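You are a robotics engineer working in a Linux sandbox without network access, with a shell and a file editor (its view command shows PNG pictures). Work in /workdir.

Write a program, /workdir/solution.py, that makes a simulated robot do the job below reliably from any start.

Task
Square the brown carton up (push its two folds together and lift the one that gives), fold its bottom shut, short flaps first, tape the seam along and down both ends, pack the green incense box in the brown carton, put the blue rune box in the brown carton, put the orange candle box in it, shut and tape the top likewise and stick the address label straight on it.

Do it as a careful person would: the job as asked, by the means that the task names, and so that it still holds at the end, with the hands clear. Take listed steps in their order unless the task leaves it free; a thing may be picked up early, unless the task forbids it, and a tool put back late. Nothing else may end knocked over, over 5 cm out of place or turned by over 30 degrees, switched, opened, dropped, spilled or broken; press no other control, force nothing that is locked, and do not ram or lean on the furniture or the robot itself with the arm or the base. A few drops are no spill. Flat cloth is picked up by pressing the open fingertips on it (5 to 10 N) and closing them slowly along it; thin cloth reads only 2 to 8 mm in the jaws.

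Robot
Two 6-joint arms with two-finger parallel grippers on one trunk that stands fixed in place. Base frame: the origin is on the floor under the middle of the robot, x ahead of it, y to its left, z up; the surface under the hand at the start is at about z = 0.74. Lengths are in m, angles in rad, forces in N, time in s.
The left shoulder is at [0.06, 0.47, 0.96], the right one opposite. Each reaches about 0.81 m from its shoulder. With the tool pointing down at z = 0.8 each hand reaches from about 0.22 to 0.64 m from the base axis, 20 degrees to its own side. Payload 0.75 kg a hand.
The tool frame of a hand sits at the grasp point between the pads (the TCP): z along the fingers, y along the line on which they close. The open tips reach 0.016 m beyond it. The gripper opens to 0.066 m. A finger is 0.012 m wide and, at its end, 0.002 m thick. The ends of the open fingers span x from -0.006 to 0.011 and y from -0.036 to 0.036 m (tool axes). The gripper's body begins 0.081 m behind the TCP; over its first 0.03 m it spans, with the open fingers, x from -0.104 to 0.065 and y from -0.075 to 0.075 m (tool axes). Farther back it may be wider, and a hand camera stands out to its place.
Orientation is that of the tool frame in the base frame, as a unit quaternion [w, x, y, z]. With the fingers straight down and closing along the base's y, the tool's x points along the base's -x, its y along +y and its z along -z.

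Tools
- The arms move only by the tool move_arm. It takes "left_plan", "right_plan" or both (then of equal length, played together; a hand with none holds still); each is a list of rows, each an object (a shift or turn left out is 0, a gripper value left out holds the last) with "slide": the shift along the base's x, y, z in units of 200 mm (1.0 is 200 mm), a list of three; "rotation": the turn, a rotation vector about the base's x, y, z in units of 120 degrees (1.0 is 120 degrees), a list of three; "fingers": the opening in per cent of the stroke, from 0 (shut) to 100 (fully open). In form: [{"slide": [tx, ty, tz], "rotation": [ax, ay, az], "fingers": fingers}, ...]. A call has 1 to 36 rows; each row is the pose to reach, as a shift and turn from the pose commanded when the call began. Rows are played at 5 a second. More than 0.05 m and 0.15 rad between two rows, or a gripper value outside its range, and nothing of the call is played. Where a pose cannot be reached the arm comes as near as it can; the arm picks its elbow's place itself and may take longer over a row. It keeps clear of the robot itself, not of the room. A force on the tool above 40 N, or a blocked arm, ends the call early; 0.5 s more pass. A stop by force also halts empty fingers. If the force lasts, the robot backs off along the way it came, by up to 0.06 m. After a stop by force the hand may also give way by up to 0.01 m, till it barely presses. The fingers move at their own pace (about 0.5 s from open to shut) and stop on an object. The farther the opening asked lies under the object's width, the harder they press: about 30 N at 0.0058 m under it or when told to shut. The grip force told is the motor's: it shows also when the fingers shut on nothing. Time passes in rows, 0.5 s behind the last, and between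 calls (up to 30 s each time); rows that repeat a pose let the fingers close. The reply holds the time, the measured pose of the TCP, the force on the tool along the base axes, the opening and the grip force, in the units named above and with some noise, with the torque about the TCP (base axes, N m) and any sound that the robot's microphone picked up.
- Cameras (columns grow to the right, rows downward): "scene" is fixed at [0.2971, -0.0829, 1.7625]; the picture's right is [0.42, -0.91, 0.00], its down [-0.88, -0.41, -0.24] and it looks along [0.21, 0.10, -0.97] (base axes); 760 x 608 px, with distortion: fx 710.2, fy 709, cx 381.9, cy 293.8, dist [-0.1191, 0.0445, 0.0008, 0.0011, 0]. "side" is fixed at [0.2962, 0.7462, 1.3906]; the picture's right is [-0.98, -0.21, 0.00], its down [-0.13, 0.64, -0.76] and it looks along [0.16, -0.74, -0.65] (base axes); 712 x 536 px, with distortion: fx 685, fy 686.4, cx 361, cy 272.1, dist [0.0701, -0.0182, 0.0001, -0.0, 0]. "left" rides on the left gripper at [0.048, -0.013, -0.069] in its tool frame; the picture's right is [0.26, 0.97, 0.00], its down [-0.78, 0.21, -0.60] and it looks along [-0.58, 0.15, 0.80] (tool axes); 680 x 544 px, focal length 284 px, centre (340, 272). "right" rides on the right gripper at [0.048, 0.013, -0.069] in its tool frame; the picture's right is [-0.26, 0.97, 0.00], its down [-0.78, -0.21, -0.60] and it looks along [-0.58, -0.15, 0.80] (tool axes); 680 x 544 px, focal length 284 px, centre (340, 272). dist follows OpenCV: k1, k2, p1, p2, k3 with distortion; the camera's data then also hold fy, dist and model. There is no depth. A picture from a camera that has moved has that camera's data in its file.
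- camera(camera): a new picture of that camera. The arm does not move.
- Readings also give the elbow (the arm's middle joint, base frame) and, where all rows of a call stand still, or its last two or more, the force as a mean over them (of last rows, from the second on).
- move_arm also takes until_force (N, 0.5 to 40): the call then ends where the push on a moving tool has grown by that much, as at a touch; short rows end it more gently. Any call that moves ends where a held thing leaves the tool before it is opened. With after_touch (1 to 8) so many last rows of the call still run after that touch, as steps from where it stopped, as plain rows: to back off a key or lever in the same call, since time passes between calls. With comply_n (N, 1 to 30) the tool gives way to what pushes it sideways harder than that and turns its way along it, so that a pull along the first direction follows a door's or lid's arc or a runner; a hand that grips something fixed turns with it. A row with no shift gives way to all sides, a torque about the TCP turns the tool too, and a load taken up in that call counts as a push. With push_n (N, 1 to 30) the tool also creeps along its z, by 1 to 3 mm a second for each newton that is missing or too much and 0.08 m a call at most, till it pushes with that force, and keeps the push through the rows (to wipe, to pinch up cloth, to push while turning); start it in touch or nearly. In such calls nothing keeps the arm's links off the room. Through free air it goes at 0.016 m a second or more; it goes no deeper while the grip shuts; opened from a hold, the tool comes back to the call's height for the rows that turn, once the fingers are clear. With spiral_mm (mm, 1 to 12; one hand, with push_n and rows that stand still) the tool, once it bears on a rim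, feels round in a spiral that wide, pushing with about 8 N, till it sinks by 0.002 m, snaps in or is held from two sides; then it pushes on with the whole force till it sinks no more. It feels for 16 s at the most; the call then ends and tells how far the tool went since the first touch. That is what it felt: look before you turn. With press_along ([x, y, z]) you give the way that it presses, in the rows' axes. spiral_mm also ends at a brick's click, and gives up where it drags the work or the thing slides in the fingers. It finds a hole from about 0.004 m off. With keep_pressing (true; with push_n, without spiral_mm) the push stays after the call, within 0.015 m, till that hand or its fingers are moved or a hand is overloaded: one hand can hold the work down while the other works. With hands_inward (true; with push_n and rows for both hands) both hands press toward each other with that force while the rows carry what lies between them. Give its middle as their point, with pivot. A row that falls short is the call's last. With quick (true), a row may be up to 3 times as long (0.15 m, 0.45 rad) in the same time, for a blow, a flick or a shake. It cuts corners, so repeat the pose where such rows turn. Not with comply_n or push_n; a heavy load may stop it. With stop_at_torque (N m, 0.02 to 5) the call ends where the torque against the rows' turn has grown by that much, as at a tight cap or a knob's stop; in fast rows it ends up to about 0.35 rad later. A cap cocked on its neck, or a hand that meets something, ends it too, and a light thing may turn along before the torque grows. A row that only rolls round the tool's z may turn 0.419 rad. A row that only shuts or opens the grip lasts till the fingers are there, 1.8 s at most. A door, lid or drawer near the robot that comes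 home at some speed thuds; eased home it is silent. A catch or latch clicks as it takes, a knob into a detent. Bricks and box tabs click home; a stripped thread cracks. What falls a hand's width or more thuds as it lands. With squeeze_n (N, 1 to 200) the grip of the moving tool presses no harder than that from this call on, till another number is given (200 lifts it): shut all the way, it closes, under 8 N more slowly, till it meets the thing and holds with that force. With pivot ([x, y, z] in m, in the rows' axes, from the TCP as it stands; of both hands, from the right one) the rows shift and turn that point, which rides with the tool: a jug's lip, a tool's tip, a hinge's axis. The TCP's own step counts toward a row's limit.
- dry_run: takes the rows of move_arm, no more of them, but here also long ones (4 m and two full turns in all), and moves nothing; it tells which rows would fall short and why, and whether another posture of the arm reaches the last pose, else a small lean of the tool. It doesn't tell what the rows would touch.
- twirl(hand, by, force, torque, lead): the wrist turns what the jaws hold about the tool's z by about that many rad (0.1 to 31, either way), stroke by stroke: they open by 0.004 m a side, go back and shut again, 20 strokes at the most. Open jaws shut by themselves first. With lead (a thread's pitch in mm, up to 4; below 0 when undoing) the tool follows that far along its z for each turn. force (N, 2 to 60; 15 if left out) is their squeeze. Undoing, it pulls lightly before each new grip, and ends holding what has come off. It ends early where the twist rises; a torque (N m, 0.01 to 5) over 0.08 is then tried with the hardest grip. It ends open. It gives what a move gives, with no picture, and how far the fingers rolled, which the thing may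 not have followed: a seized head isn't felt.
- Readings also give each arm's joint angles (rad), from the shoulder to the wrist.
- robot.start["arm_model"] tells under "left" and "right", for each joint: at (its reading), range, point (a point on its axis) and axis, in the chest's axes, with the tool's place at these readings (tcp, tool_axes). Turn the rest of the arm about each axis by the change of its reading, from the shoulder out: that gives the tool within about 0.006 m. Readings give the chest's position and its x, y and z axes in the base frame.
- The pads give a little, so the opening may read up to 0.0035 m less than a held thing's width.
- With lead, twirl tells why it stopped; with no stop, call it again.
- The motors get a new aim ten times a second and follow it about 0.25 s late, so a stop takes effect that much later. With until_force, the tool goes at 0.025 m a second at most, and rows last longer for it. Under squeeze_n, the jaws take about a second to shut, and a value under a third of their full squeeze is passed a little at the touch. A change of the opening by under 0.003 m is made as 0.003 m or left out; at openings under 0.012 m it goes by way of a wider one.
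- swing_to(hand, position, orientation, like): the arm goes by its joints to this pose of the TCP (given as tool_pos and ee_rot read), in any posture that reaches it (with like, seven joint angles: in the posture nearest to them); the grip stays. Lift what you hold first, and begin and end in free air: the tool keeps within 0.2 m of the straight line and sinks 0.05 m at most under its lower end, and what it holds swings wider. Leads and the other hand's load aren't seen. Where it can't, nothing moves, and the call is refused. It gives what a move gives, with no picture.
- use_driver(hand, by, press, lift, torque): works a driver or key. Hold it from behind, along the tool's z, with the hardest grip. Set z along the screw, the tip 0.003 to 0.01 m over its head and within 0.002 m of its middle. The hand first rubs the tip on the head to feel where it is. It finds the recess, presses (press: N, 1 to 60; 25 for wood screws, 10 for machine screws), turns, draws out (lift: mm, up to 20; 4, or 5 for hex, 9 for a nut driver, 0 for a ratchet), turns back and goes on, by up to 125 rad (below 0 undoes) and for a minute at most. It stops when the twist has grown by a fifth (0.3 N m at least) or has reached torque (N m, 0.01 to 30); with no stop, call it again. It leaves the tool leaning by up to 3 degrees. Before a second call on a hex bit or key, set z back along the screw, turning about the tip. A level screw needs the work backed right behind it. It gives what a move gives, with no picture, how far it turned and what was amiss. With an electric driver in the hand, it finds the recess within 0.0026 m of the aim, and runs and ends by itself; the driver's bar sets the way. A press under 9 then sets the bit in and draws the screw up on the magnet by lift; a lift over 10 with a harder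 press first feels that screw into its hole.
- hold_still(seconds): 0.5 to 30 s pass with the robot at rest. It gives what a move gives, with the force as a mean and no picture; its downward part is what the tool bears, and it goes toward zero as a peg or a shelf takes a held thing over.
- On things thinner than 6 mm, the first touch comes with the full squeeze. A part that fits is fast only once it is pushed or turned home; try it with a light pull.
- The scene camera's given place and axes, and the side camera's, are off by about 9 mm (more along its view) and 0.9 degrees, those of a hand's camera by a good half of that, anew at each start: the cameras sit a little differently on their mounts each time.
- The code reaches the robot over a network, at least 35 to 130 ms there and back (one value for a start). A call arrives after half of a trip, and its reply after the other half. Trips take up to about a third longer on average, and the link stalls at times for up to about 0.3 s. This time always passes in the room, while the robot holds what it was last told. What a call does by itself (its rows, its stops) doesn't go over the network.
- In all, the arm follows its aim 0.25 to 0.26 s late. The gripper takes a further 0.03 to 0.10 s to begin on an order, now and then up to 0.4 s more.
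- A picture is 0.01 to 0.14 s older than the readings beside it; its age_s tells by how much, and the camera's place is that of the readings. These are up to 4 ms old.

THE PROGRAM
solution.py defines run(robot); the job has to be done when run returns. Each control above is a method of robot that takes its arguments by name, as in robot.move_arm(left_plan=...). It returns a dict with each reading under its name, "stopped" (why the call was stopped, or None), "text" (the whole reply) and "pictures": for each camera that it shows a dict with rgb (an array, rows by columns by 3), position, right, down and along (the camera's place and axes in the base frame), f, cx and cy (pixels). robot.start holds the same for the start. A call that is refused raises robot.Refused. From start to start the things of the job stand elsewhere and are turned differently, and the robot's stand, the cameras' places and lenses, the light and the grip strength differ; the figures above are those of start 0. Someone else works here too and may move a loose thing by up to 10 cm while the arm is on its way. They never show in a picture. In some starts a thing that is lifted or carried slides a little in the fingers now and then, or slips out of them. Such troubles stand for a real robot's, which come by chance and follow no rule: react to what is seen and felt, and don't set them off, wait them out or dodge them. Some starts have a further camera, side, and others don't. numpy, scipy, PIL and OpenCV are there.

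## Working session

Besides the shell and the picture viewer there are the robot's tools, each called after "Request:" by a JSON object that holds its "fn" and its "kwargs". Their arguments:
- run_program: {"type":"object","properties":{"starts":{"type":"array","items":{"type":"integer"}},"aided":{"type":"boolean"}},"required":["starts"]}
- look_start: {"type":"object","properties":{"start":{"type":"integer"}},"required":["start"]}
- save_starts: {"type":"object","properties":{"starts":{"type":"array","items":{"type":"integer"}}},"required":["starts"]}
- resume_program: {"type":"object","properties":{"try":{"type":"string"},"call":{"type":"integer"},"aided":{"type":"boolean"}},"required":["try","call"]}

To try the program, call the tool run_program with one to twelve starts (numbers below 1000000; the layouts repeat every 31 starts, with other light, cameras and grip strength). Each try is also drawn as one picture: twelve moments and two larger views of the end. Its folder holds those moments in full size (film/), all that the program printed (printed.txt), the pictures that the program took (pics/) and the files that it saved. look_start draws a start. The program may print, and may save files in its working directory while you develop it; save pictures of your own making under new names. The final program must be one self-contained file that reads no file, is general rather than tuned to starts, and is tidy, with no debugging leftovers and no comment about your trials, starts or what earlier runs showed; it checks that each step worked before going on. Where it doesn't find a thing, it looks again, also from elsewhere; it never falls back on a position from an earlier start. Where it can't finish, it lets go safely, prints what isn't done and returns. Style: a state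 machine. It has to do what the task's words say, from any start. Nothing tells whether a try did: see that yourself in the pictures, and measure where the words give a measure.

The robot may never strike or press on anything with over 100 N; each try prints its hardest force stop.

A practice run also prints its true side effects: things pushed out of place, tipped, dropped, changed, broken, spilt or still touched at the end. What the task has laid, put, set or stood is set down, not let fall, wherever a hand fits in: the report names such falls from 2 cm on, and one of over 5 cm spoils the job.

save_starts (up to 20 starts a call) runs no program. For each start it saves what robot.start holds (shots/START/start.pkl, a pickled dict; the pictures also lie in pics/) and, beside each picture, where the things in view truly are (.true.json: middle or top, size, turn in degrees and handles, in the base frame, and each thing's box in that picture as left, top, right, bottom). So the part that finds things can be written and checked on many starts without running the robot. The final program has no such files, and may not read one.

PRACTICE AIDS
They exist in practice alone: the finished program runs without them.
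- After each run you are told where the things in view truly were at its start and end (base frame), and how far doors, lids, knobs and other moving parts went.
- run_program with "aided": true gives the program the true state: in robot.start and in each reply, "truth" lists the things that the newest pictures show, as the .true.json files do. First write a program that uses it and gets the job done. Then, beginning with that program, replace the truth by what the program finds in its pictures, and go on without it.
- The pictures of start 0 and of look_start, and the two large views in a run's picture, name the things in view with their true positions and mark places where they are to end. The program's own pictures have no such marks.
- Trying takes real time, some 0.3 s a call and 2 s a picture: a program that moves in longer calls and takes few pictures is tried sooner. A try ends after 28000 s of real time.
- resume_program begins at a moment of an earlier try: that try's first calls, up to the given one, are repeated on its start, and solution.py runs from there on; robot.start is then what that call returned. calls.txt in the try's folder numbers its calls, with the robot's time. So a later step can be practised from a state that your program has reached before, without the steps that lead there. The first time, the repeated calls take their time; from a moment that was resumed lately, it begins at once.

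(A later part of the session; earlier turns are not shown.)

Request:
{"fn": "run_program", "kwargs": {"starts": [310,311,312,313,314,315,316], "aided": false}}

```text
start 310: the program ran to its end; ended at 1295 s after 711 calls; force stops 0; side effects: none; picture: runs/124_start310/film.png
truly, at the start (base frame, m): brown carton middle [0.465, 0.085, 0.742], turned -90.0 degrees; green incense box middle [0.509, 0.244, 0.762], turned 0.0 degrees; brown carton inside top [0.42, 0.085, 0.818], turned -90.0 degrees; blue rune box middle [0.422, -0.314, 0.765], turned -114.0 degrees; orange candle box middle [0.521, -0.332, 0.774], turned -103.0 degrees; address label middle [0.516, 0.379, 0.824], turned -3.0 degrees; brown carton back bottom flap middle [0.376, -0.065, 0.751], turned to 0.0 degrees (shut 90.0, open 0.0); brown carton back wall middle [0.465, -0.065, 0.751], turned to 178.0 degrees (shut 90.0, open 0.0); brown carton front bottom flap middle [0.376, 0.085, 0.742], turned to 0.0 degrees (shut 90.0, open 0.0); brown carton back top flap middle [0.554, -0.065, 0.751], turned to 0.0 degrees (shut 90.0, open 0.0); brown carton left bottom flap middle [0.38, 0.12, 0.748], turned to 0.0 degrees (shut 90.0, open 0.0); brown carton left wall middle [0.465, 0.12, 0.748], turned to 2.0 degrees (shut 90.0, open 0.0); brown carton front top flap middle [0.554, 0.085, 0.742], turned to 0.0 degrees (shut 90.0, open 0.0); brown carton left top flap middle [0.55, 0.12, 0.748], turned to 0.0 degrees (shut 90.0, open 0.0); tape gun board middle [0.512, -0.419, 0.744], turned -109.0 degrees
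truly, at the end (base frame, m): brown carton middle [0.541, -0.047, 0.792], turned -56.0 degrees; green incense box middle [0.449, -0.126, 0.76], turned -56.0 degrees; brown carton inside top [0.477, -0.09, 0.748], turned -56.0 degrees; blue rune box middle [0.522, -0.114, 0.763], turned -56.0 degrees; orange candle box middle [0.473, -0.04, 0.772], turned 33.0 degrees; address label middle [0.457, -0.098, 0.845], turned -147.0 degrees; brown carton back wall middle [0.413, -0.132, 0.792], turned to 90.2 degrees (shut 90.0, open 0.0); brown carton back top flap middle [0.445, -0.111, 0.843], turned to 90.1 degrees (shut 90.0, open 0.0); brown carton left top flap middle [0.436, -0.028, 0.839], turned to 89.8 degrees (shut 90.0, open 0.0); brown carton right top flap middle [0.518, -0.151, 0.839], turned to 89.8 degrees (shut 90.0, open 0.0); brown carton left wall middle [0.415, 0.003, 0.792], turned to 89.8 degrees (shut 90.0, open 0.0); brown carton back bottom flap middle [0.445, -0.111, 0.742], turned to 90.0 degrees (shut 90.0, open 0.0); brown carton front top flap middle [0.509, -0.068, 0.843], turned to 90.1 degrees (shut 90.0, open 0.0); brown carton left bottom flap middle [0.436, -0.028, 0.745], turned to 89.7 degrees (shut 90.0, open 0.0); brown carton right wall middle [0.539, -0.183, 0.792], turned to 89.8 degrees (shut 90.0, open 0.0); order board middle [0.514, 0.344, 0.744], turned -3.0 degrees
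truly, parts that move: brown carton back bottom flap turns from 90 (shut) to 0 (open) degrees: 0 at the start, -1.4 to 90.3 on the way, 90 at the end; brown carton back wall turns from 90 (shut) to 0 (open) degrees: 178 at the start, 71.1 to 178 on the way, 90.2 at the end; brown carton front bottom flap turns from 90 (shut) to 0 (open) degrees: 0 at the start, -1.5 to 90.3 on the way, 90 at the end; brown carton back top flap turns from 90 (shut) to 0 (open) degrees: 0 at the start, -39.6 to 90.3 on the way, 90.1 at the end; brown carton left bottom flap turns from 90 (shut) to 0 (open) degrees: 0 at the start, -21.1 to 90 on the way, 89.7 at the end; brown carton left wall turns from 90 (shut) to 0 (open) degrees: 2 at the start, 2 to 108.9 on the way, 89.8 at the end; brown carton front top flap turns from 90 (shut) to 0 (open) degrees: 0 at the start, -36.6 to 90.3 on the way, 90.1 at the end; brown carton left top flap turns from 90 (shut) to 0 (open) degrees: 0 at the start, -41.4 to 96.9 on the way, 89.8 at the end
The job is done.

start 311: the program ran to its end; ended at 1249 s after 685 calls; force stops 0; side effects: none; picture: runs/124_start311/film.png
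truly, at the start (base frame, m): brown carton middle [0.417, 0.01, 0.742], turned -81.0 degrees; green incense box middle [0.516, 0.255, 0.762], turned -3.0 degrees; brown carton inside top [0.373, 0.003, 0.818], turned -81.0 degrees; blue rune box middle [0.658, -0.465, 0.765], turned 96.0 degrees; orange candle box middle [0.563, -0.499, 0.774], turned 107.0 degrees; address label middle [0.53, 0.389, 0.824], turned -6.0 degrees; brown carton back bottom flap middle [0.353, -0.152, 0.751], turned to 0.0 degrees (shut 90.0, open 0.0); brown carton left wall middle [0.411, 0.045, 0.748], turned to 2.0 degrees (shut 90.0, open 0.0); brown carton back wall middle [0.441, -0.138, 0.751], turned to 178.0 degrees (shut 90.0, open 0.0); brown carton left bottom flap middle [0.327, 0.031, 0.748], turned to 0.0 degrees (shut 90.0, open 0.0); brown carton left top flap middle [0.495, 0.059, 0.748], turned to 0.0 degrees (shut 90.0, open 0.0); brown carton front bottom flap middle [0.329, -0.004, 0.742], turned to 0.0 degrees (shut 90.0, open 0.0); brown carton back top flap middle [0.529, -0.123, 0.751], turned to 0.0 degrees (shut 90.0, open 0.0); brown carton front top flap middle [0.504, 0.025, 0.742], turned to 0.0 degrees (shut 90.0, open 0.0); red tape gun middle [0.516, -0.36, 0.778], turned -159.0 degrees; order board middle [0.526, 0.354, 0.744], turned -6.0 degrees
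truly, at the end (base frame, m): brown carton middle [0.536, -0.041, 0.792], turned -57.0 degrees; green incense box middle [0.434, -0.111, 0.76], turned -53.0 degrees; blue rune box middle [0.51, -0.106, 0.763], turned 124.0 degrees; orange candle box middle [0.466, -0.032, 0.772], turned -147.0 degrees; address label middle [0.449, -0.096, 0.845], turned -147.0 degrees; brown carton back wall middle [0.408, -0.126, 0.792], turned to 90.1 degrees (shut 90.0, open 0.0); brown carton back top flap middle [0.44, -0.105, 0.843], turned to 90.1 degrees (shut 90.0, open 0.0); brown carton left top flap middle [0.431, -0.022, 0.839], turned to 89.8 degrees (shut 90.0, open 0.0); brown carton left wall middle [0.41, 0.01, 0.792], turned to 89.9 degrees (shut 90.0, open 0.0); brown carton right top flap middle [0.512, -0.145, 0.839], turned to 89.8 degrees (shut 90.0, open 0.0); brown carton back bottom flap middle [0.44, -0.105, 0.742], turned to 90.0 degrees (shut 90.0, open 0.0); brown carton front top flap middle [0.504, -0.062, 0.843], turned to 90.1 degrees (shut 90.0, open 0.0); red tape gun middle [0.511, -0.354, 0.778], turned -161.0 degrees; brown carton left bottom flap middle [0.431, -0.022, 0.745], turned to 89.7 degrees (shut 90.0, open 0.0); brown carton right wall middle [0.533, -0.177, 0.792], turned to 89.9 degrees (shut 90.0, open 0.0); order board middle [0.526, 0.354, 0.744], turned -6.0 degrees
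truly, parts that move: brown carton back bottom flap turns from 90 (shut) to 0 (open) degrees: 0 at the start, -1.4 to 90.3 on the way, 90 at the end; brown carton left wall turns from 90 (shut) to 0 (open) degrees: 2 at the start, 2 to 109.6 on the way, 89.9 at the end; brown carton back wall turns from 90 (shut) to 0 (open) degrees: 178 at the start, 70.4 to 178 on the way, 90.1 at the end; brown carton left bottom flap turns from 90 (shut) to 0 (open) degrees: 0 at the start, -21.2 to 91.4 on the way, 89.7 at the end; brown carton left top flap turns from 90 (shut) to 0 (open) degrees: 0 at the start, -42 to 98.5 on the way, 89.8 at the end; brown carton front bottom flap turns from 90 (shut) to 0 (open) degrees: 0 at the start, -1.5 to 90.3 on the way, 90 at the end; brown carton back top flap turns from 90 (shut) to 0 (open) degrees: 0 at the start, -39.9 to 90.3 on the way, 90.1 at the end; brown carton front top flap turns from 90 (shut) to 0 (open) degrees: 0 at the start, -37 to 90.3 on the way, 90.1 at the end
The job is done.

start 312: the program ran to its end; ended at 1545 s after 835 calls; force stops 1, the hardest at 40 N; side effects: none; picture: runs/124_start312/film.png
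truly, at the start (base frame, m): brown carton middle [0.465, 0.085, 0.742], turned -90.0 degrees; green incense box middle [0.387, 0.382, 0.762], turned -86.0 degrees; brown carton inside top [0.42, 0.085, 0.818], turned -90.0 degrees; blue rune box middle [0.434, -0.542, 0.765], turned -16.0 degrees; orange candle box middle [0.438, -0.441, 0.774], turned -5.0 degrees; address label middle [0.522, 0.383, 0.824], turned -89.0 degrees; brown carton back bottom flap middle [0.376, -0.065, 0.751], turned to 0.0 degrees (shut 90.0, open 0.0); brown carton back wall middle [0.465, -0.065, 0.751], turned to 178.0 degrees (shut 90.0, open 0.0); brown carton left bottom flap middle [0.38, 0.12, 0.748], turned to 0.0 degrees (shut 90.0, open 0.0); brown carton front bottom flap middle [0.376, 0.085, 0.742], turned to 0.0 degrees (shut 90.0, open 0.0); brown carton left wall middle [0.465, 0.12, 0.748], turned to 2.0 degrees (shut 90.0, open 0.0); brown carton back top flap middle [0.554, -0.065, 0.751], turned to 0.0 degrees (shut 90.0, open 0.0); brown carton left top flap middle [0.55, 0.12, 0.748], turned to 0.0 degrees (shut 90.0, open 0.0); brown carton front top flap middle [0.554, 0.085, 0.742], turned to 0.0 degrees (shut 90.0, open 0.0); order board middle [0.487, 0.383, 0.744], turned -89.0 degrees; label feeder middle [0.548, 0.384, 0.786], turned -90.0 degrees
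truly, at the end (base frame, m): brown carton middle [0.538, -0.043, 0.792], turned -56.0 degrees; green incense box middle [0.444, -0.121, 0.76], turned -56.0 degrees; brown carton inside top [0.475, -0.086, 0.748], turned -56.0 degrees; blue rune box middle [0.516, -0.109, 0.763], turned 124.0 degrees; orange candle box middle [0.467, -0.034, 0.772], turned 34.0 degrees; address label middle [0.493, -0.067, 0.845], turned -146.0 degrees; brown carton back wall middle [0.411, -0.13, 0.792], turned to 90.1 degrees (shut 90.0, open 0.0); brown carton back top flap middle [0.443, -0.108, 0.843], turned to 89.9 degrees (shut 90.0, open 0.0); brown carton left top flap middle [0.433, -0.025, 0.839], turned to 89.9 degrees (shut 90.0, open 0.0); brown carton right top flap middle [0.516, -0.147, 0.839], turned to 89.9 degrees (shut 90.0, open 0.0); brown carton left wall middle [0.411, 0.006, 0.792], turned to 89.9 degrees (shut 90.0, open 0.0); brown carton back bottom flap middle [0.443, -0.108, 0.742], turned to 90.0 degrees (shut 90.0, open 0.0); brown carton front top flap middle [0.506, -0.064, 0.843], turned to 90.2 degrees (shut 90.0, open 0.0); brown carton left bottom flap middle [0.433, -0.025, 0.745], turned to 89.7 degrees (shut 90.0, open 0.0); brown carton right wall middle [0.538, -0.178, 0.792], turned to 89.9 degrees (shut 90.0, open 0.0); order board middle [0.487, 0.383, 0.744], turned -89.0 degrees
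truly, parts that move: brown carton back bottom flap turns from 90 (shut) to 0 (open) degrees: 0 at the start, -1.1 to 90.3 on the way, 90 at the end; brown carton back wall turns from 90 (shut) to 0 (open) degrees: 178 at the start, 71.1 to 178 on the way, 90.1 at the end; brown carton left bottom flap turns from 90 (shut) to 0 (open) degrees: 0 at the start, -22.5 to 90 on the way, 89.7 at the end; brown carton front bottom flap turns from 90 (shut) to 0 (open) degrees: 0 at the start, -0.7 to 90.3 on the way, 90 at the end; brown carton left wall turns from 90 (shut) to 0 (open) degrees: 2 at the start, 2 to 108.9 on the way, 89.9 at the end; brown carton back top flap turns from 90 (shut) to 0 (open) degrees: 0 at the start, -40.4 to 90.3 on the way, 89.9 at the end; brown carton left top flap turns from 90 (shut) to 0 (open) degrees: 0 at the start, -41.6 to 94.4 on the way, 89.9 at the end; brown carton front top flap turns from 90 (shut) to 0 (open) degrees: 0 at the start, -38.6 to 90.3 on the way, 90.2 at the end
Trouble as I tried to square the carton: the carton has stayed flat
Trouble as I tried to fold the long flaps: the left hand has missed its flap
Trouble as I tried to fold the long flaps: stopped in row 24 (left hand): the force on the tool passed its limit at 40 N (the readings are from after the stop); the commanded pose is now the measured one
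The job is done.

start 313: the program ran to its end; ended at 1243 s after 700 calls; force stops 0; side effects: none; picture: runs/124_start313/film.png
truly, at the start (base frame, m): brown carton middle [0.464, 0.03, 0.742], turned -87.0 degrees; green incense box middle [0.411, 0.354, 0.762], turned -97.0 degrees; brown carton inside top [0.42, 0.027, 0.818], turned -87.0 degrees; blue rune box middle [0.507, -0.586, 0.765], turned 12.0 degrees; orange candle box middle [0.464, -0.494, 0.774], turned 23.0 degrees; address label middle [0.543, 0.33, 0.824], turned -100.0 degrees; brown carton left bottom flap middle [0.378, 0.061, 0.748], turned to 0.0 degrees (shut 90.0, open 0.0); brown carton back bottom flap middle [0.383, -0.124, 0.751], turned to 0.0 degrees (shut 90.0, open 0.0); brown carton front bottom flap middle [0.376, 0.025, 0.742], turned to 0.0 degrees (shut 90.0, open 0.0); brown carton back wall middle [0.471, -0.12, 0.751], turned to 178.0 degrees (shut 90.0, open 0.0); brown carton left wall middle [0.463, 0.065, 0.748], turned to 2.0 degrees (shut 90.0, open 0.0); brown carton back top flap middle [0.56, -0.116, 0.751], turned to 0.0 degrees (shut 90.0, open 0.0); brown carton left top flap middle [0.548, 0.069, 0.748], turned to 0.0 degrees (shut 90.0, open 0.0); brown carton front top flap middle [0.553, 0.034, 0.742], turned to 0.0 degrees (shut 90.0, open 0.0)
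truly, at the end (base frame, m): brown carton middle [0.546, -0.044, 0.792], turned -56.0 degrees; green incense box middle [0.452, -0.125, 0.76], turned -55.0 degrees; brown carton inside top [0.482, -0.086, 0.748], turned -56.0 degrees; blue rune box middle [0.524, -0.109, 0.763], turned 124.0 degrees; orange candle box middle [0.474, -0.035, 0.772], turned -148.0 degrees; address label middle [0.506, -0.075, 0.845], turned -147.0 degrees; brown carton back top flap middle [0.45, -0.108, 0.843], turned to 89.8 degrees (shut 90.0, open 0.0); brown carton back wall middle [0.418, -0.129, 0.792], turned to 90.3 degrees (shut 90.0, open 0.0); brown carton left top flap middle [0.441, -0.025, 0.839], turned to 89.7 degrees (shut 90.0, open 0.0); brown carton right top flap middle [0.522, -0.148, 0.839], turned to 89.7 degrees (shut 90.0, open 0.0); brown carton left wall middle [0.42, 0.007, 0.792], turned to 89.7 degrees (shut 90.0, open 0.0); brown carton back bottom flap middle [0.45, -0.108, 0.742], turned to 90.0 degrees (shut 90.0, open 0.0); brown carton front top flap middle [0.514, -0.065, 0.843], turned to 90.0 degrees (shut 90.0, open 0.0); brown carton left bottom flap middle [0.441, -0.025, 0.745], turned to 89.7 degrees (shut 90.0, open 0.0); brown carton right wall middle [0.543, -0.18, 0.792], turned to 89.7 degrees (shut 90.0, open 0.0); order board middle [0.509, 0.336, 0.744], turned -100.0 degrees
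truly, parts that move: brown carton left bottom flap turns from 90 (shut) to 0 (open) degrees: 0 at the start, -21.1 to 90 on the way, 89.7 at the end; brown carton back bottom flap turns from 90 (shut) to 0 (open) degrees: 0 at the start, -1.4 to 90.3 on the way, 90 at the end; brown carton front bottom flap turns from 90 (shut) to 0 (open) degrees: 0 at the start, -1.5 to 90.3 on the way, 90 at the end; brown carton back wall turns from 90 (shut) to 0 (open) degrees: 178 at the start, 70 to 178 on the way, 90.3 at the end; brown carton left wall turns from 90 (shut) to 0 (open) degrees: 2 at the start, 2 to 110 on the way, 89.7 at the end; brown carton back top flap turns from 90 (shut) to 0 (open) degrees: 0 at the start, -38.2 to 90.3 on the way, 89.8 at the end; brown carton left top flap turns from 90 (shut) to 0 (open) degrees: 0 at the start, -42 to 94.8 on the way, 89.7 at the end; brown carton front top flap turns from 90 (shut) to 0 (open) degrees: 0 at the start, -36 to 90 on the way, 90 at the end
Trouble as I tried to take the tape gun: stopped in row 7 (right hand): the held thing left the tool; the commanded pose is now the measured one
The job is done.

start 314: the program ran to its end; ended at 1430 s after 754 calls; force stops 0; side effects: none; picture: runs/124_start314/film.png
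truly, at the start (base frame, m): brown carton middle [0.359, -0.07, 0.742], turned -79.0 degrees; green incense box middle [0.368, 0.268, 0.762], turned -83.0 degrees; brown carton inside top [0.315, -0.079, 0.818], turned -79.0 degrees; blue rune box middle [0.351, -0.465, 0.765], turned -79.0 degrees; orange candle box middle [0.443, -0.423, 0.774], turned -68.0 degrees; address label middle [0.503, 0.278, 0.824], turned -86.0 degrees; brown carton back bottom flap middle [0.3, -0.234, 0.751], turned to 0.0 degrees (shut 90.0, open 0.0); brown carton back wall middle [0.387, -0.218, 0.751], turned to 178.0 degrees (shut 90.0, open 0.0); brown carton left bottom flap middle [0.269, -0.052, 0.748], turned to 0.0 degrees (shut 90.0, open 0.0); brown carton left wall middle [0.352, -0.036, 0.748], turned to 2.0 degrees (shut 90.0, open 0.0); brown carton front bottom flap middle [0.272, -0.087, 0.742], turned to 0.0 degrees (shut 90.0, open 0.0); brown carton back top flap middle [0.474, -0.201, 0.751], turned to 0.0 degrees (shut 90.0, open 0.0); brown carton left top flap middle [0.436, -0.02, 0.748], turned to 0.0 degrees (shut 90.0, open 0.0); brown carton front top flap middle [0.446, -0.054, 0.742], turned to 0.0 degrees (shut 90.0, open 0.0); order board middle [0.468, 0.276, 0.744], turned -86.0 degrees; label feeder middle [0.529, 0.28, 0.786], turned -86.0 degrees
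truly, at the end (base frame, m): brown carton middle [0.542, -0.041, 0.792], turned -56.0 degrees; brown carton inside top [0.478, -0.084, 0.748], turned -56.0 degrees; blue rune box middle [0.518, -0.105, 0.763], turned 125.0 degrees; orange candle box middle [0.469, -0.03, 0.772], turned 124.0 degrees; address label middle [0.497, -0.069, 0.846], turned -144.0 degrees; brown carton back wall middle [0.415, -0.128, 0.792], turned to 90.1 degrees (shut 90.0, open 0.0); brown carton back top flap middle [0.446, -0.106, 0.843], turned to 89.9 degrees (shut 90.0, open 0.0); brown carton left top flap middle [0.437, -0.024, 0.839], turned to 89.9 degrees (shut 90.0, open 0.0); brown carton left wall middle [0.415, 0.008, 0.792], turned to 89.9 degrees (shut 90.0, open 0.0); brown carton right top flap middle [0.52, -0.145, 0.839], turned to 89.9 degrees (shut 90.0, open 0.0); order board middle [0.468, 0.276, 0.744], turned -86.0 degrees; brown carton back bottom flap middle [0.446, -0.106, 0.742], turned to 90.0 degrees (shut 90.0, open 0.0); brown carton front top flap middle [0.51, -0.062, 0.843], turned to 90.2 degrees (shut 90.0, open 0.0); label feeder middle [0.529, 0.28, 0.786], turned -86.0 degrees; brown carton left bottom flap middle [0.437, -0.024, 0.745], turned to 89.7 degrees (shut 90.0, open 0.0); brown carton right wall middle [0.542, -0.177, 0.792], turned to 89.9 degrees (shut 90.0, open 0.0)
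truly, parts that move: brown carton back bottom flap turns from 90 (shut) to 0 (open) degrees: 0 at the start, -1.4 to 90.3 on the way, 90 at the end; brown carton back wall turns from 90 (shut) to 0 (open) degrees: 178 at the start, 71.4 to 178 on the way, 90.1 at the end; brown carton left bottom flap turns from 90 (shut) to 0 (open) degrees: 0 at the start, -21.8 to 91.6 on the way, 89.7 at the end; brown carton left wall turns from 90 (shut) to 0 (open) degrees: 2 at the start, 2 to 108.6 on the way, 89.9 at the end; brown carton front bottom flap turns from 90 (shut) to 0 (open) degrees: 0 at the start, -1.5 to 90.3 on the way, 90 at the end; brown carton back top flap turns from 90 (shut) to 0 (open) degrees: 0 at the start, -39.9 to 90.3 on the way, 89.9 at the end; brown carton left top flap turns from 90 (shut) to 0 (open) degrees: 0 at the start, -41.4 to 96.3 on the way, 89.9 at the end; brown carton front top flap turns from 90 (shut) to 0 (open) degrees: 0 at the start, -35.3 to 90.3 on the way, 90.2 at the end
Trouble as I tried to take the tape gun: the tape gun is not where it was
Trouble as I tried to take the tape gun: the tape gun is not where it was
Trouble as I tried to take the tape gun: the tape gun is not where it was
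The job is done.

start 315: the program ran to its end; ended at 1226 s after 688 calls; force stops 0; side effects: none; picture: runs/124_start315/film.png
truly, at the start (base frame, m): brown carton middle [0.481, 0.077, 0.742], turned -90.0 degrees; green incense box middle [0.415, 0.385, 0.762], turned -87.0 degrees; brown carton inside top [0.437, 0.077, 0.818], turned -90.0 degrees; blue rune box middle [0.721, -0.392, 0.765], turned 105.0 degrees; orange candle box middle [0.633, -0.441, 0.774], turned 116.0 degrees; address label middle [0.55, 0.385, 0.824], turned -90.0 degrees; brown carton left bottom flap middle [0.396, 0.113, 0.748], turned to 0.0 degrees (shut 90.0, open 0.0); brown carton front bottom flap middle [0.392, 0.077, 0.742], turned to 0.0 degrees (shut 90.0, open 0.0); brown carton left wall middle [0.481, 0.112, 0.748], turned to 2.0 degrees (shut 90.0, open 0.0); brown carton left top flap middle [0.566, 0.112, 0.748], turned to 0.0 degrees (shut 90.0, open 0.0); order board middle [0.515, 0.385, 0.744], turned -90.0 degrees; brown carton front top flap middle [0.57, 0.077, 0.742], turned to 0.0 degrees (shut 90.0, open 0.0); label feeder middle [0.576, 0.385, 0.786], turned -90.0 degrees; brown carton back bottom flap middle [0.392, -0.072, 0.751], turned to 0.0 degrees (shut 90.0, open 0.0); brown carton back wall middle [0.481, -0.073, 0.751], turned to 178.0 degrees (shut 90.0, open 0.0); brown carton back top flap middle [0.57, -0.073, 0.751], turned to 0.0 degrees (shut 90.0, open 0.0)
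truly, at the end (base frame, m): brown carton middle [0.541, -0.048, 0.792], turned -57.0 degrees; green incense box middle [0.442, -0.124, 0.76], turned -56.0 degrees; brown carton inside top [0.476, -0.09, 0.748], turned -57.0 degrees; blue rune box middle [0.514, -0.117, 0.763], turned 123.0 degrees; orange candle box middle [0.469, -0.041, 0.772], turned -149.0 degrees; address label middle [0.498, -0.076, 0.845], turned -147.0 degrees; brown carton back wall middle [0.412, -0.133, 0.792], turned to 90.3 degrees (shut 90.0, open 0.0); brown carton back top flap middle [0.444, -0.112, 0.843], turned to 90.0 degrees (shut 90.0, open 0.0); brown carton left top flap middle [0.436, -0.029, 0.839], turned to 89.9 degrees (shut 90.0, open 0.0); brown carton left wall middle [0.415, 0.003, 0.792], turned to 89.7 degrees (shut 90.0, open 0.0); brown carton right top flap middle [0.516, -0.152, 0.839], turned to 89.9 degrees (shut 90.0, open 0.0); brown carton back bottom flap middle [0.444, -0.112, 0.742], turned to 90.0 degrees (shut 90.0, open 0.0); brown carton front top flap middle [0.509, -0.069, 0.843], turned to 90.3 degrees (shut 90.0, open 0.0); brown carton left bottom flap middle [0.436, -0.029, 0.745], turned to 89.7 degrees (shut 90.0, open 0.0); brown carton right wall middle [0.537, -0.184, 0.792], turned to 89.7 degrees (shut 90.0, open 0.0); red tape gun middle [0.561, -0.305, 0.778], turned -151.0 degrees
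truly, parts that move: brown carton left bottom flap turns from 90 (shut) to 0 (open) degrees: 0 at the start, -21 to 91.4 on the way, 89.7 at the end; brown carton front bottom flap turns from 90 (shut) to 0 (open) degrees: 0 at the start, -1.5 to 90.3 on the way, 90 at the end; brown carton left wall turns from 90 (shut) to 0 (open) degrees: 2 at the start, 2 to 110.3 on the way, 89.7 at the end; brown carton left top flap turns from 90 (shut) to 0 (open) degrees: 0 at the start, -40.9 to 95 on the way, 89.9 at the end; brown carton front top flap turns from 90 (shut) to 0 (open) degrees: 0 at the start, -37.2 to 90.3 on the way, 90.3 at the end; brown carton back bottom flap turns from 90 (shut) to 0 (open) degrees: 0 at the start, -1.4 to 90.3 on the way, 90 at the end; brown carton back wall turns from 90 (shut) to 0 (open) degrees: 178 at the start, 69.7 to 178 on the way, 90.3 at the end; brown carton back top flap turns from 90 (shut) to 0 (open) degrees: 0 at the start, -39.6 to 90.3 on the way, 90 at the end
The job is done.

start 316: the program ran to its end; ended at 1288 s after 687 calls; force stops 0; side effects: none; picture: runs/124_start316/film.png
truly, at the start (base frame, m): brown carton middle [0.465, 0.035, 0.742], turned -90.0 degrees; green incense box middle [0.488, 0.293, 0.762], turned -78.0 degrees; brown carton inside top [0.42, 0.035, 0.818], turned -90.0 degrees; blue rune box middle [0.417, -0.432, 0.765], turned -78.0 degrees; orange candle box middle [0.508, -0.388, 0.774], turned -67.0 degrees; address label middle [0.622, 0.315, 0.824], turned -81.0 degrees; brown carton back bottom flap middle [0.376, -0.115, 0.751], turned to 0.0 degrees (shut 90.0, open 0.0); brown carton right bottom flap middle [0.38, -0.15, 0.744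], turned to -0.0 degrees (shut 90.0, open 0.0); brown carton back wall middle [0.465, -0.115, 0.751], turned to 178.0 degrees (shut 90.0, open 0.0); brown carton right wall middle [0.465, -0.15, 0.744], turned to 2.0 degrees (shut 90.0, open 0.0); brown carton front bottom flap middle [0.376, 0.035, 0.742], turned to 0.0 degrees (shut 90.0, open 0.0); brown carton left bottom flap middle [0.38, 0.07, 0.748], turned to 0.0 degrees (shut 90.0, open 0.0); brown carton back top flap middle [0.554, -0.115, 0.751], turned to 0.0 degrees (shut 90.0, open 0.0); brown carton right top flap middle [0.55, -0.15, 0.744], turned to -0.0 degrees (shut 90.0, open 0.0); brown carton left wall middle [0.465, 0.07, 0.748], turned to 2.0 degrees (shut 90.0, open 0.0); brown carton front top flap middle [0.554, 0.035, 0.742], turned to 0.0 degrees (shut 90.0, open 0.0)
truly, at the end (base frame, m): brown carton middle [0.54, -0.047, 0.792], turned -58.0 degrees; green incense box middle [0.445, -0.121, 0.76], turned -60.0 degrees; brown carton inside top [0.475, -0.087, 0.748], turned -58.0 degrees; blue rune box middle [0.516, -0.115, 0.763], turned 123.0 degrees; orange candle box middle [0.469, -0.033, 0.772], turned 32.0 degrees; address label middle [0.452, -0.098, 0.845], turned -148.0 degrees; brown carton back wall middle [0.41, -0.128, 0.792], turned to 90.1 degrees (shut 90.0, open 0.0); brown carton back top flap middle [0.442, -0.108, 0.843], turned to 90.1 degrees (shut 90.0, open 0.0); brown carton left top flap middle [0.436, -0.025, 0.839], turned to 89.8 degrees (shut 90.0, open 0.0); brown carton right top flap middle [0.514, -0.15, 0.839], turned to 89.8 degrees (shut 90.0, open 0.0); brown carton left wall middle [0.416, 0.007, 0.792], turned to 89.9 degrees (shut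 90.0, open 0.0); brown carton back bottom flap middle [0.442, -0.108, 0.742], turned to 90.0 degrees (shut 90.0, open 0.0); brown carton front top flap middle [0.508, -0.067, 0.843], turned to 90.2 degrees (shut 90.0, open 0.0); brown carton right wall middle [0.534, -0.182, 0.792], turned to 89.9 degrees (shut 90.0, open 0.0); brown carton left bottom flap middle [0.436, -0.025, 0.745], turned to 89.7 degrees (shut 90.0, open 0.0); brown carton right bottom flap middle [0.514, -0.15, 0.745], turned to 89.7 degrees (shut 90.0, open 0.0)
truly, parts that move: brown carton back bottom flap turns from 90 (shut) to 0 (open) degrees: 0 at the start, -1.4 to 90.3 on the way, 90 at the end; brown carton right bottom flap turns from 90 (shut) to 0 (open) degrees: -0 at the start, -20.8 to 95.1 on the way, 89.7 at the end; brown carton back wall turns from 90 (shut) to 0 (open) degrees: 178 at the start, 69.6 to 178 on the way, 90.1 at the end; brown carton right wall turns from 90 (shut) to 0 (open) degrees: 2 at the start, 2 to 110.4 on the way, 89.9 at the end; brown carton front bottom flap turns from 90 (shut) to 0 (open) degrees: 0 at the start, -1.5 to 90.3 on the way, 90 at the end; brown carton left bottom flap turns from 90 (shut) to 0 (open) degrees: 0 at the start, -21.7 to 90 on the way, 89.7 at the end; brown carton back top flap turns from 90 (shut) to 0 (open) degrees: 0 at the start, -41 to 90.3 on the way, 90.1 at the end; brown carton right top flap turns from 90 (shut) to 0 (open) degrees: -0 at the start, -41.8 to 92.3 on the way, 89.8 at the end
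The job is done.
```

View /workdir/runs/124_start312/film.png

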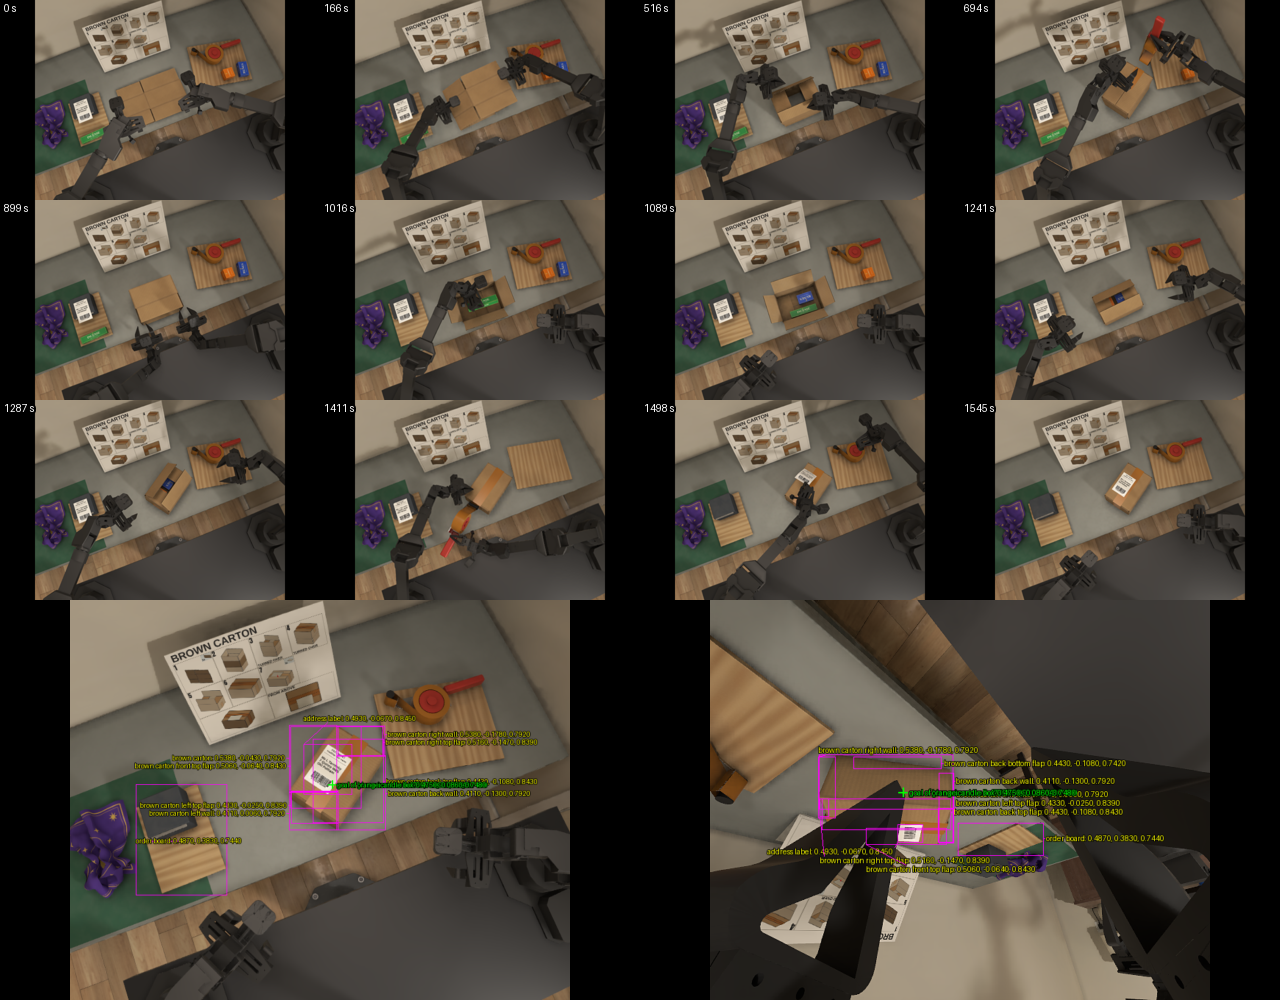

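```bash
cd /workdir; sort -n /tmp/mem.txt | tail -1; ls runs/124_start312 runs/124_start312/film; ls runs/124_start312/pics | wc -l; head -5 runs/124_start312/calls.txt | cut -c1-200; grep -n -i -E "stop" runs/124_start312/calls.txt | cut -c1-250; cat mosaic.py | head -30
```

```text
2759
runs/124_start312:
calls.txt
film
film.png
pics
printed.txt
solution.py

runs/124_start312/film:
00_0s.png
01_166s.png
02_516s.png
03_694s.png
04_899s.png
05_1016s.png
06_1089s.png
07_1241s.png
08_1287s.png
09_1411s.png
10_1498s.png
11_1545s.png
450
1 1.0 s swing_to
2 1.9 s swing_to
3 5.3 s move_arm
4 8.8 s move_arm
5 8.9 s camera
import sys,cv2,numpy as np
def mosaic(files,out,cols=3,scale=1.0,labels=None):
    ims=[cv2.imread(f) if isinstance(f,str) else f for f in files]
    ims=[cv2.resize(i,None,fx=scale,fy=scale,interpolation=cv2.INTER_AREA) for i in ims]
    h=max(i.shape[0] for i in ims);w=max(i.shape[1] for i in ims)
    rows=(len(ims)+cols-1)//cols
    M=np.zeros((rows*h,cols*w,3),np.uint8)
    for k,i in enumerate(ims):
        r,c=divmod(k,cols)
        M[r*h:r*h+i.shape[0],c*w:c*w+i.shape[1]]=i
        t=labels[k] if labels else (files[k][-28:] if isinstance(files[k],str) else str(k))
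        cv2.putText(M,t,(c*w+4,r*h+14),0,0.45,(0,255,255),1)
    cv2.imwrite(out,M)
if __name__=='__main__':
    mosaic(sys.argv[4:],sys.argv[1],int(sys.argv[2]),float(sys.argv[3]))
```

```bash
cd /workdir; ls runs/124_start312/pics | grep png | sed -n 1,400p | tr '\n' ' ' | sed 's/.png//g; s/_scene/s/g; s/_left/l/g; s/_right/r/g' | cut -c1-1500; echo; awk '$1>=190 && $1<=300' runs/124_start312/calls.txt | awk '{printf "%s:%s:%s ", $1, int($2), substr($4,1,1)}'
```

```text
000l 000r 000s 000_side 006s 009l 011l 013l 016l 018l 021l 024l 026l 029l 031l 035r 037r 039r 042r 044r 047r 050r 052r 055r 057r 059r 062s 069s 070l 071r 089l 091r 092s 099s 100l 101r 121l 123r 124s 133s 134l 135r 147l 150r 151s 155s 156l 157r 160l 162r 163s 169s 170l 171r 174l 176r 177s 183s 184l 185r 188l 190r 191s 197s 198l 199r 226l 228r 229s 236s 237l 238r 242l 244r 245s 255s 256l 257r 289l 291r 292s 296s 297l 298r 302l 304r 305s 311s 312l 313r 316l 318r 319s 325s 326l 327r 331l 333r 334s 335s 337r 340r 359l 360s 363l 364s 367s 368l 369r 406l 407s 413l 414s 416s 417l 418r 455l 456s 472r 473s 479s 480l 481r 485l 487r 488s 498s 499l 500r 504l 506r 507s 516s 517l 518r 529l 531r 532s 538s 539l 540r 543l 545r 546s 550s 551l 552r 555l 557r 558s 559s 562s 564l 569l 578s 579l 580r 589l 591r 592s 593s 595r 599r 608s 609l 610r 619l 621r 622s 623s 626s 628r 631r 640s 641l 642r 650l 652r 653s 659s 660l 661r 664l 666r 667s 675s 676l 677r 702l 704r 705s 711s 712l 713r 716l 718r 719s 725s 726l 727r 731l 733r 734s 735s 739r 742r 760l 761s 769s 770l 771r 814l 815s 829r 830s 831s 836l 841l 848s 849l 850r 851s 865l 867r 868s 

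190:346:m 191:347:m 192:348:m 193:349:m 194:350:m 195:351:m 196:353:m 197:355:m 198:357:m 199:358:m 200:359:c 201:362:m 202:362:c 203:362:c 204:382:m 205:384:m 206:385:m 207:386:m 208:387:m 209:387:c 210:387:c 211:387:c 212:390:m 213:395:m 214:401:m 215:401:c 216:406:m 217:406:c 218:407:c 219:409:m 220:410:m 221:414:m 222:415:s 223:416:s 224:421:m 225:421:m 226:422:m 227:423:m 228:423:c 229:424:c 230:424:c 231:425:m 232:427:m 233:428:m 234:429:m 235:430:m 236:431:m 237:432:m 238:434:m 239:436:m 240:440:m 241:441:m 242:446:m 243:448:s 244:449:s 245:453:m 246:454:m 247:455:m 248:456:m 249:457:m 250:458:m 251:464:m 252:465:m 253:467:m 254:468:s 255:469:m 256:471:m 257:472:m 258:474:s 259:476:m 260:476:c 261:480:m 262:480:c 263:480:c 264:490:m 265:492:m 266:493:m 267:493:c 268:493:c 269:494:c 270:496:m 271:499:m 272:503:m 273:504:c 274:508:m 275:508:c 276:508:c 277:511:m 278:513:m 279:514:m 280:515:m 281:516:m 282:516:c 283:516:c 284:516:c 285:522:m 286:524:m 287:524:c 288:526:m 289:526:c 290:526:c 291:531:m 292:533:m 293:534:m 294:535:m 295:536:m 296:536:c 297:536:c 298:536:c 299:539:m 300:545:m 
```

```bash
cd /workdir; P=runs/124_start312/pics; python3 mosaic.py /tmp/m.png 3 0.62 $P/197_scene.png $P/229_scene.png $P/226_left.png $P/236_scene.png $P/237_left.png $P/245_scene.png
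```

```text
(no output)
```

View /tmp/m.png

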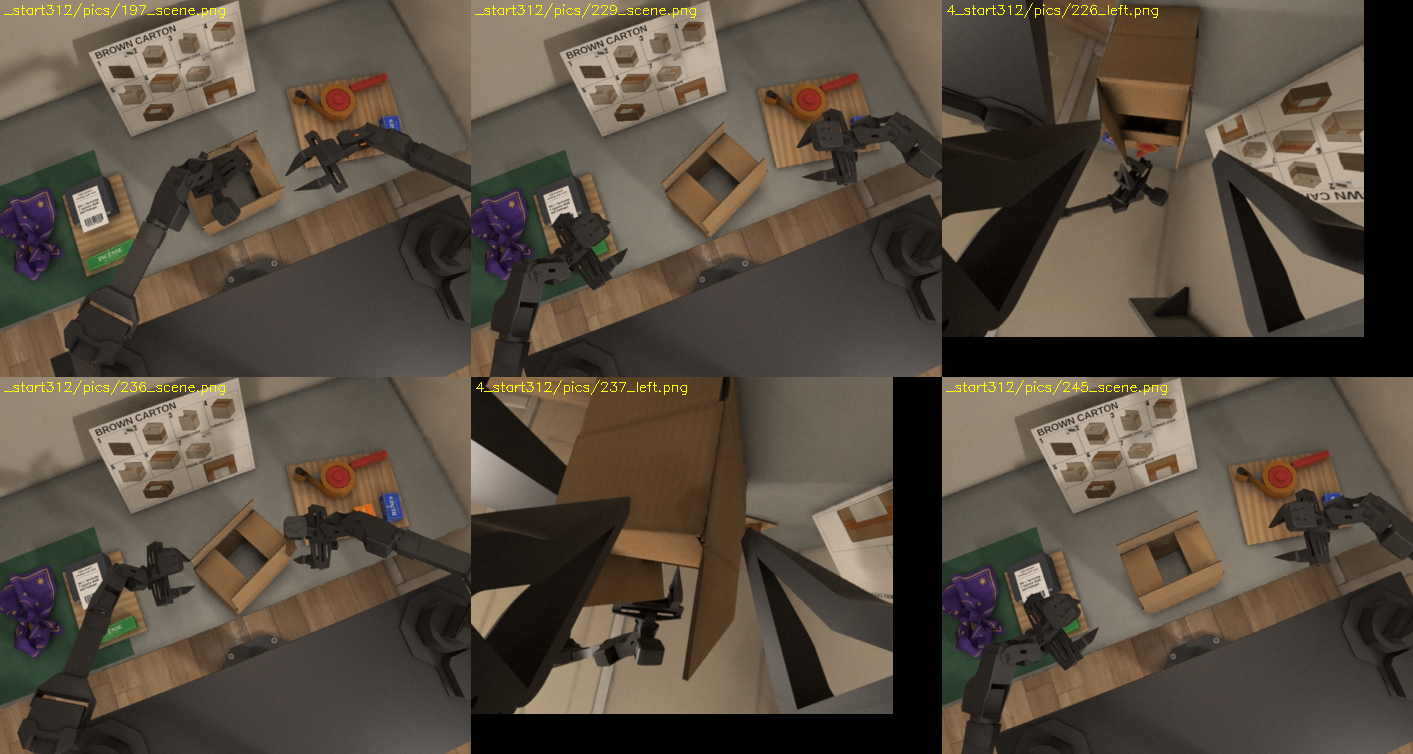

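```bash
cd /workdir; for s in 313 314; do ls runs/124_start$s/pics | grep png | tr '\n' ' ' | sed 's/.png//g; s/_scene/s/g; s/_left/l/g; s/_right/r/g' | cut -c200-1200; echo; done
```

```text
127s 128l 129r 138l 140r 141s 148s 149l 150r 153l 155r 156s 162s 163l 164r 167l 169r 170s 177s 178l 179r 208l 210r 211s 217s 218l 219r 222l 224r 225s 230s 231l 232r 236l 238r 239s 240s 242r 247r 265l 266s 274s 275l 276r 314l 315s 331r 332s 338s 339l 340r 344l 346r 347s 354s 355l 356r 360l 362r 363s 372s 373l 374r 385l 387r 388s 394s 395l 396r 399l 401r 402s 407s 408l 409r 412l 414r 415s 416s 419s 421l 423l 432s 433l 434r 442l 444r 445s 446s 448r 453r 462s 463l 464r 470l 472r 473s 474s 476r 479r 488s 489l 490r 496l 498r 499s 503s 504l 505r 508l 510r 511s 521s 522l 523r 549l 551r 552s 558s 559l 560r 563l 565r 566s 572s 573l 574r 578l 580r 581s 582s 586r 591r 602l 606r 607s 608s 616s 618r 623r 638l 639s 642s 643l 644r 684l 685s 698r 699s 700s 702l 706l 715s 716l 717r 718s 732l 734r 735s 

116s 117l 118r 128l 131r 132s 139s 140l 141r 144l 146r 147s 153s 154l 155r 158l 160r 161s 166s 167l 168r 171l 173r 174s 181s 182l 183r 208l 210r 211s 217s 218l 219r 222l 224r 225s 231s 232l 233r 237l 239r 240s 246s 247l 248r 251l 253r 254s 260s 261l 262r 266l 268r 269s 270s 272r 274r 289l 290s 297s 298l 299r 338l 339s 354r 355s 361s 362l 363r 367l 369r 370s 378s 379l 380r 384l 386r 387s 398s 399l 400r 409l 411r 412s 417s 418l 419r 422l 424r 425s 431s 432l 433r 436l 438r 439s 440s 442l 445l 458s 459l 460r 468l 470r 471s 472s 474r 476r 486s 487l 488r 495l 497r 498s 499s 502s 504r 509r 518s 519l 520r 529l 531r 532s 537s 538l 539r 542l 544r 545s 551s 552l 553r 580l 582r 583s 589s 590l 591r 594l 596r 597s 603s 604l 605r 609l 611r 612s 613s 617r 622r 628l 631r 632s 633s 635r 637r 643l 646r 647s 648s 650r 652r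 658l 661r 662s 663s 665r 667r 682l 683s 691s 692l 693r 732l 733s 747r 748s 749s 754l 756l 767s 768l 769r 770s 783l 785r 786s 
```

```bash
cd /workdir; P=runs/124_start313/pics; Q=runs/124_start314/pics; python3 mosaic.py /tmp/m.png 4 0.5 $P/582_scene.png $P/591_right.png $P/607_scene.png $P/623_right.png $Q/613_scene.png $Q/622_right.png $Q/637_right.png $Q/652_right.png $Q/663_scene.png $Q/667_right.png $Q/274_right.png $Q/354_right.png
```

```text
(no output)
```

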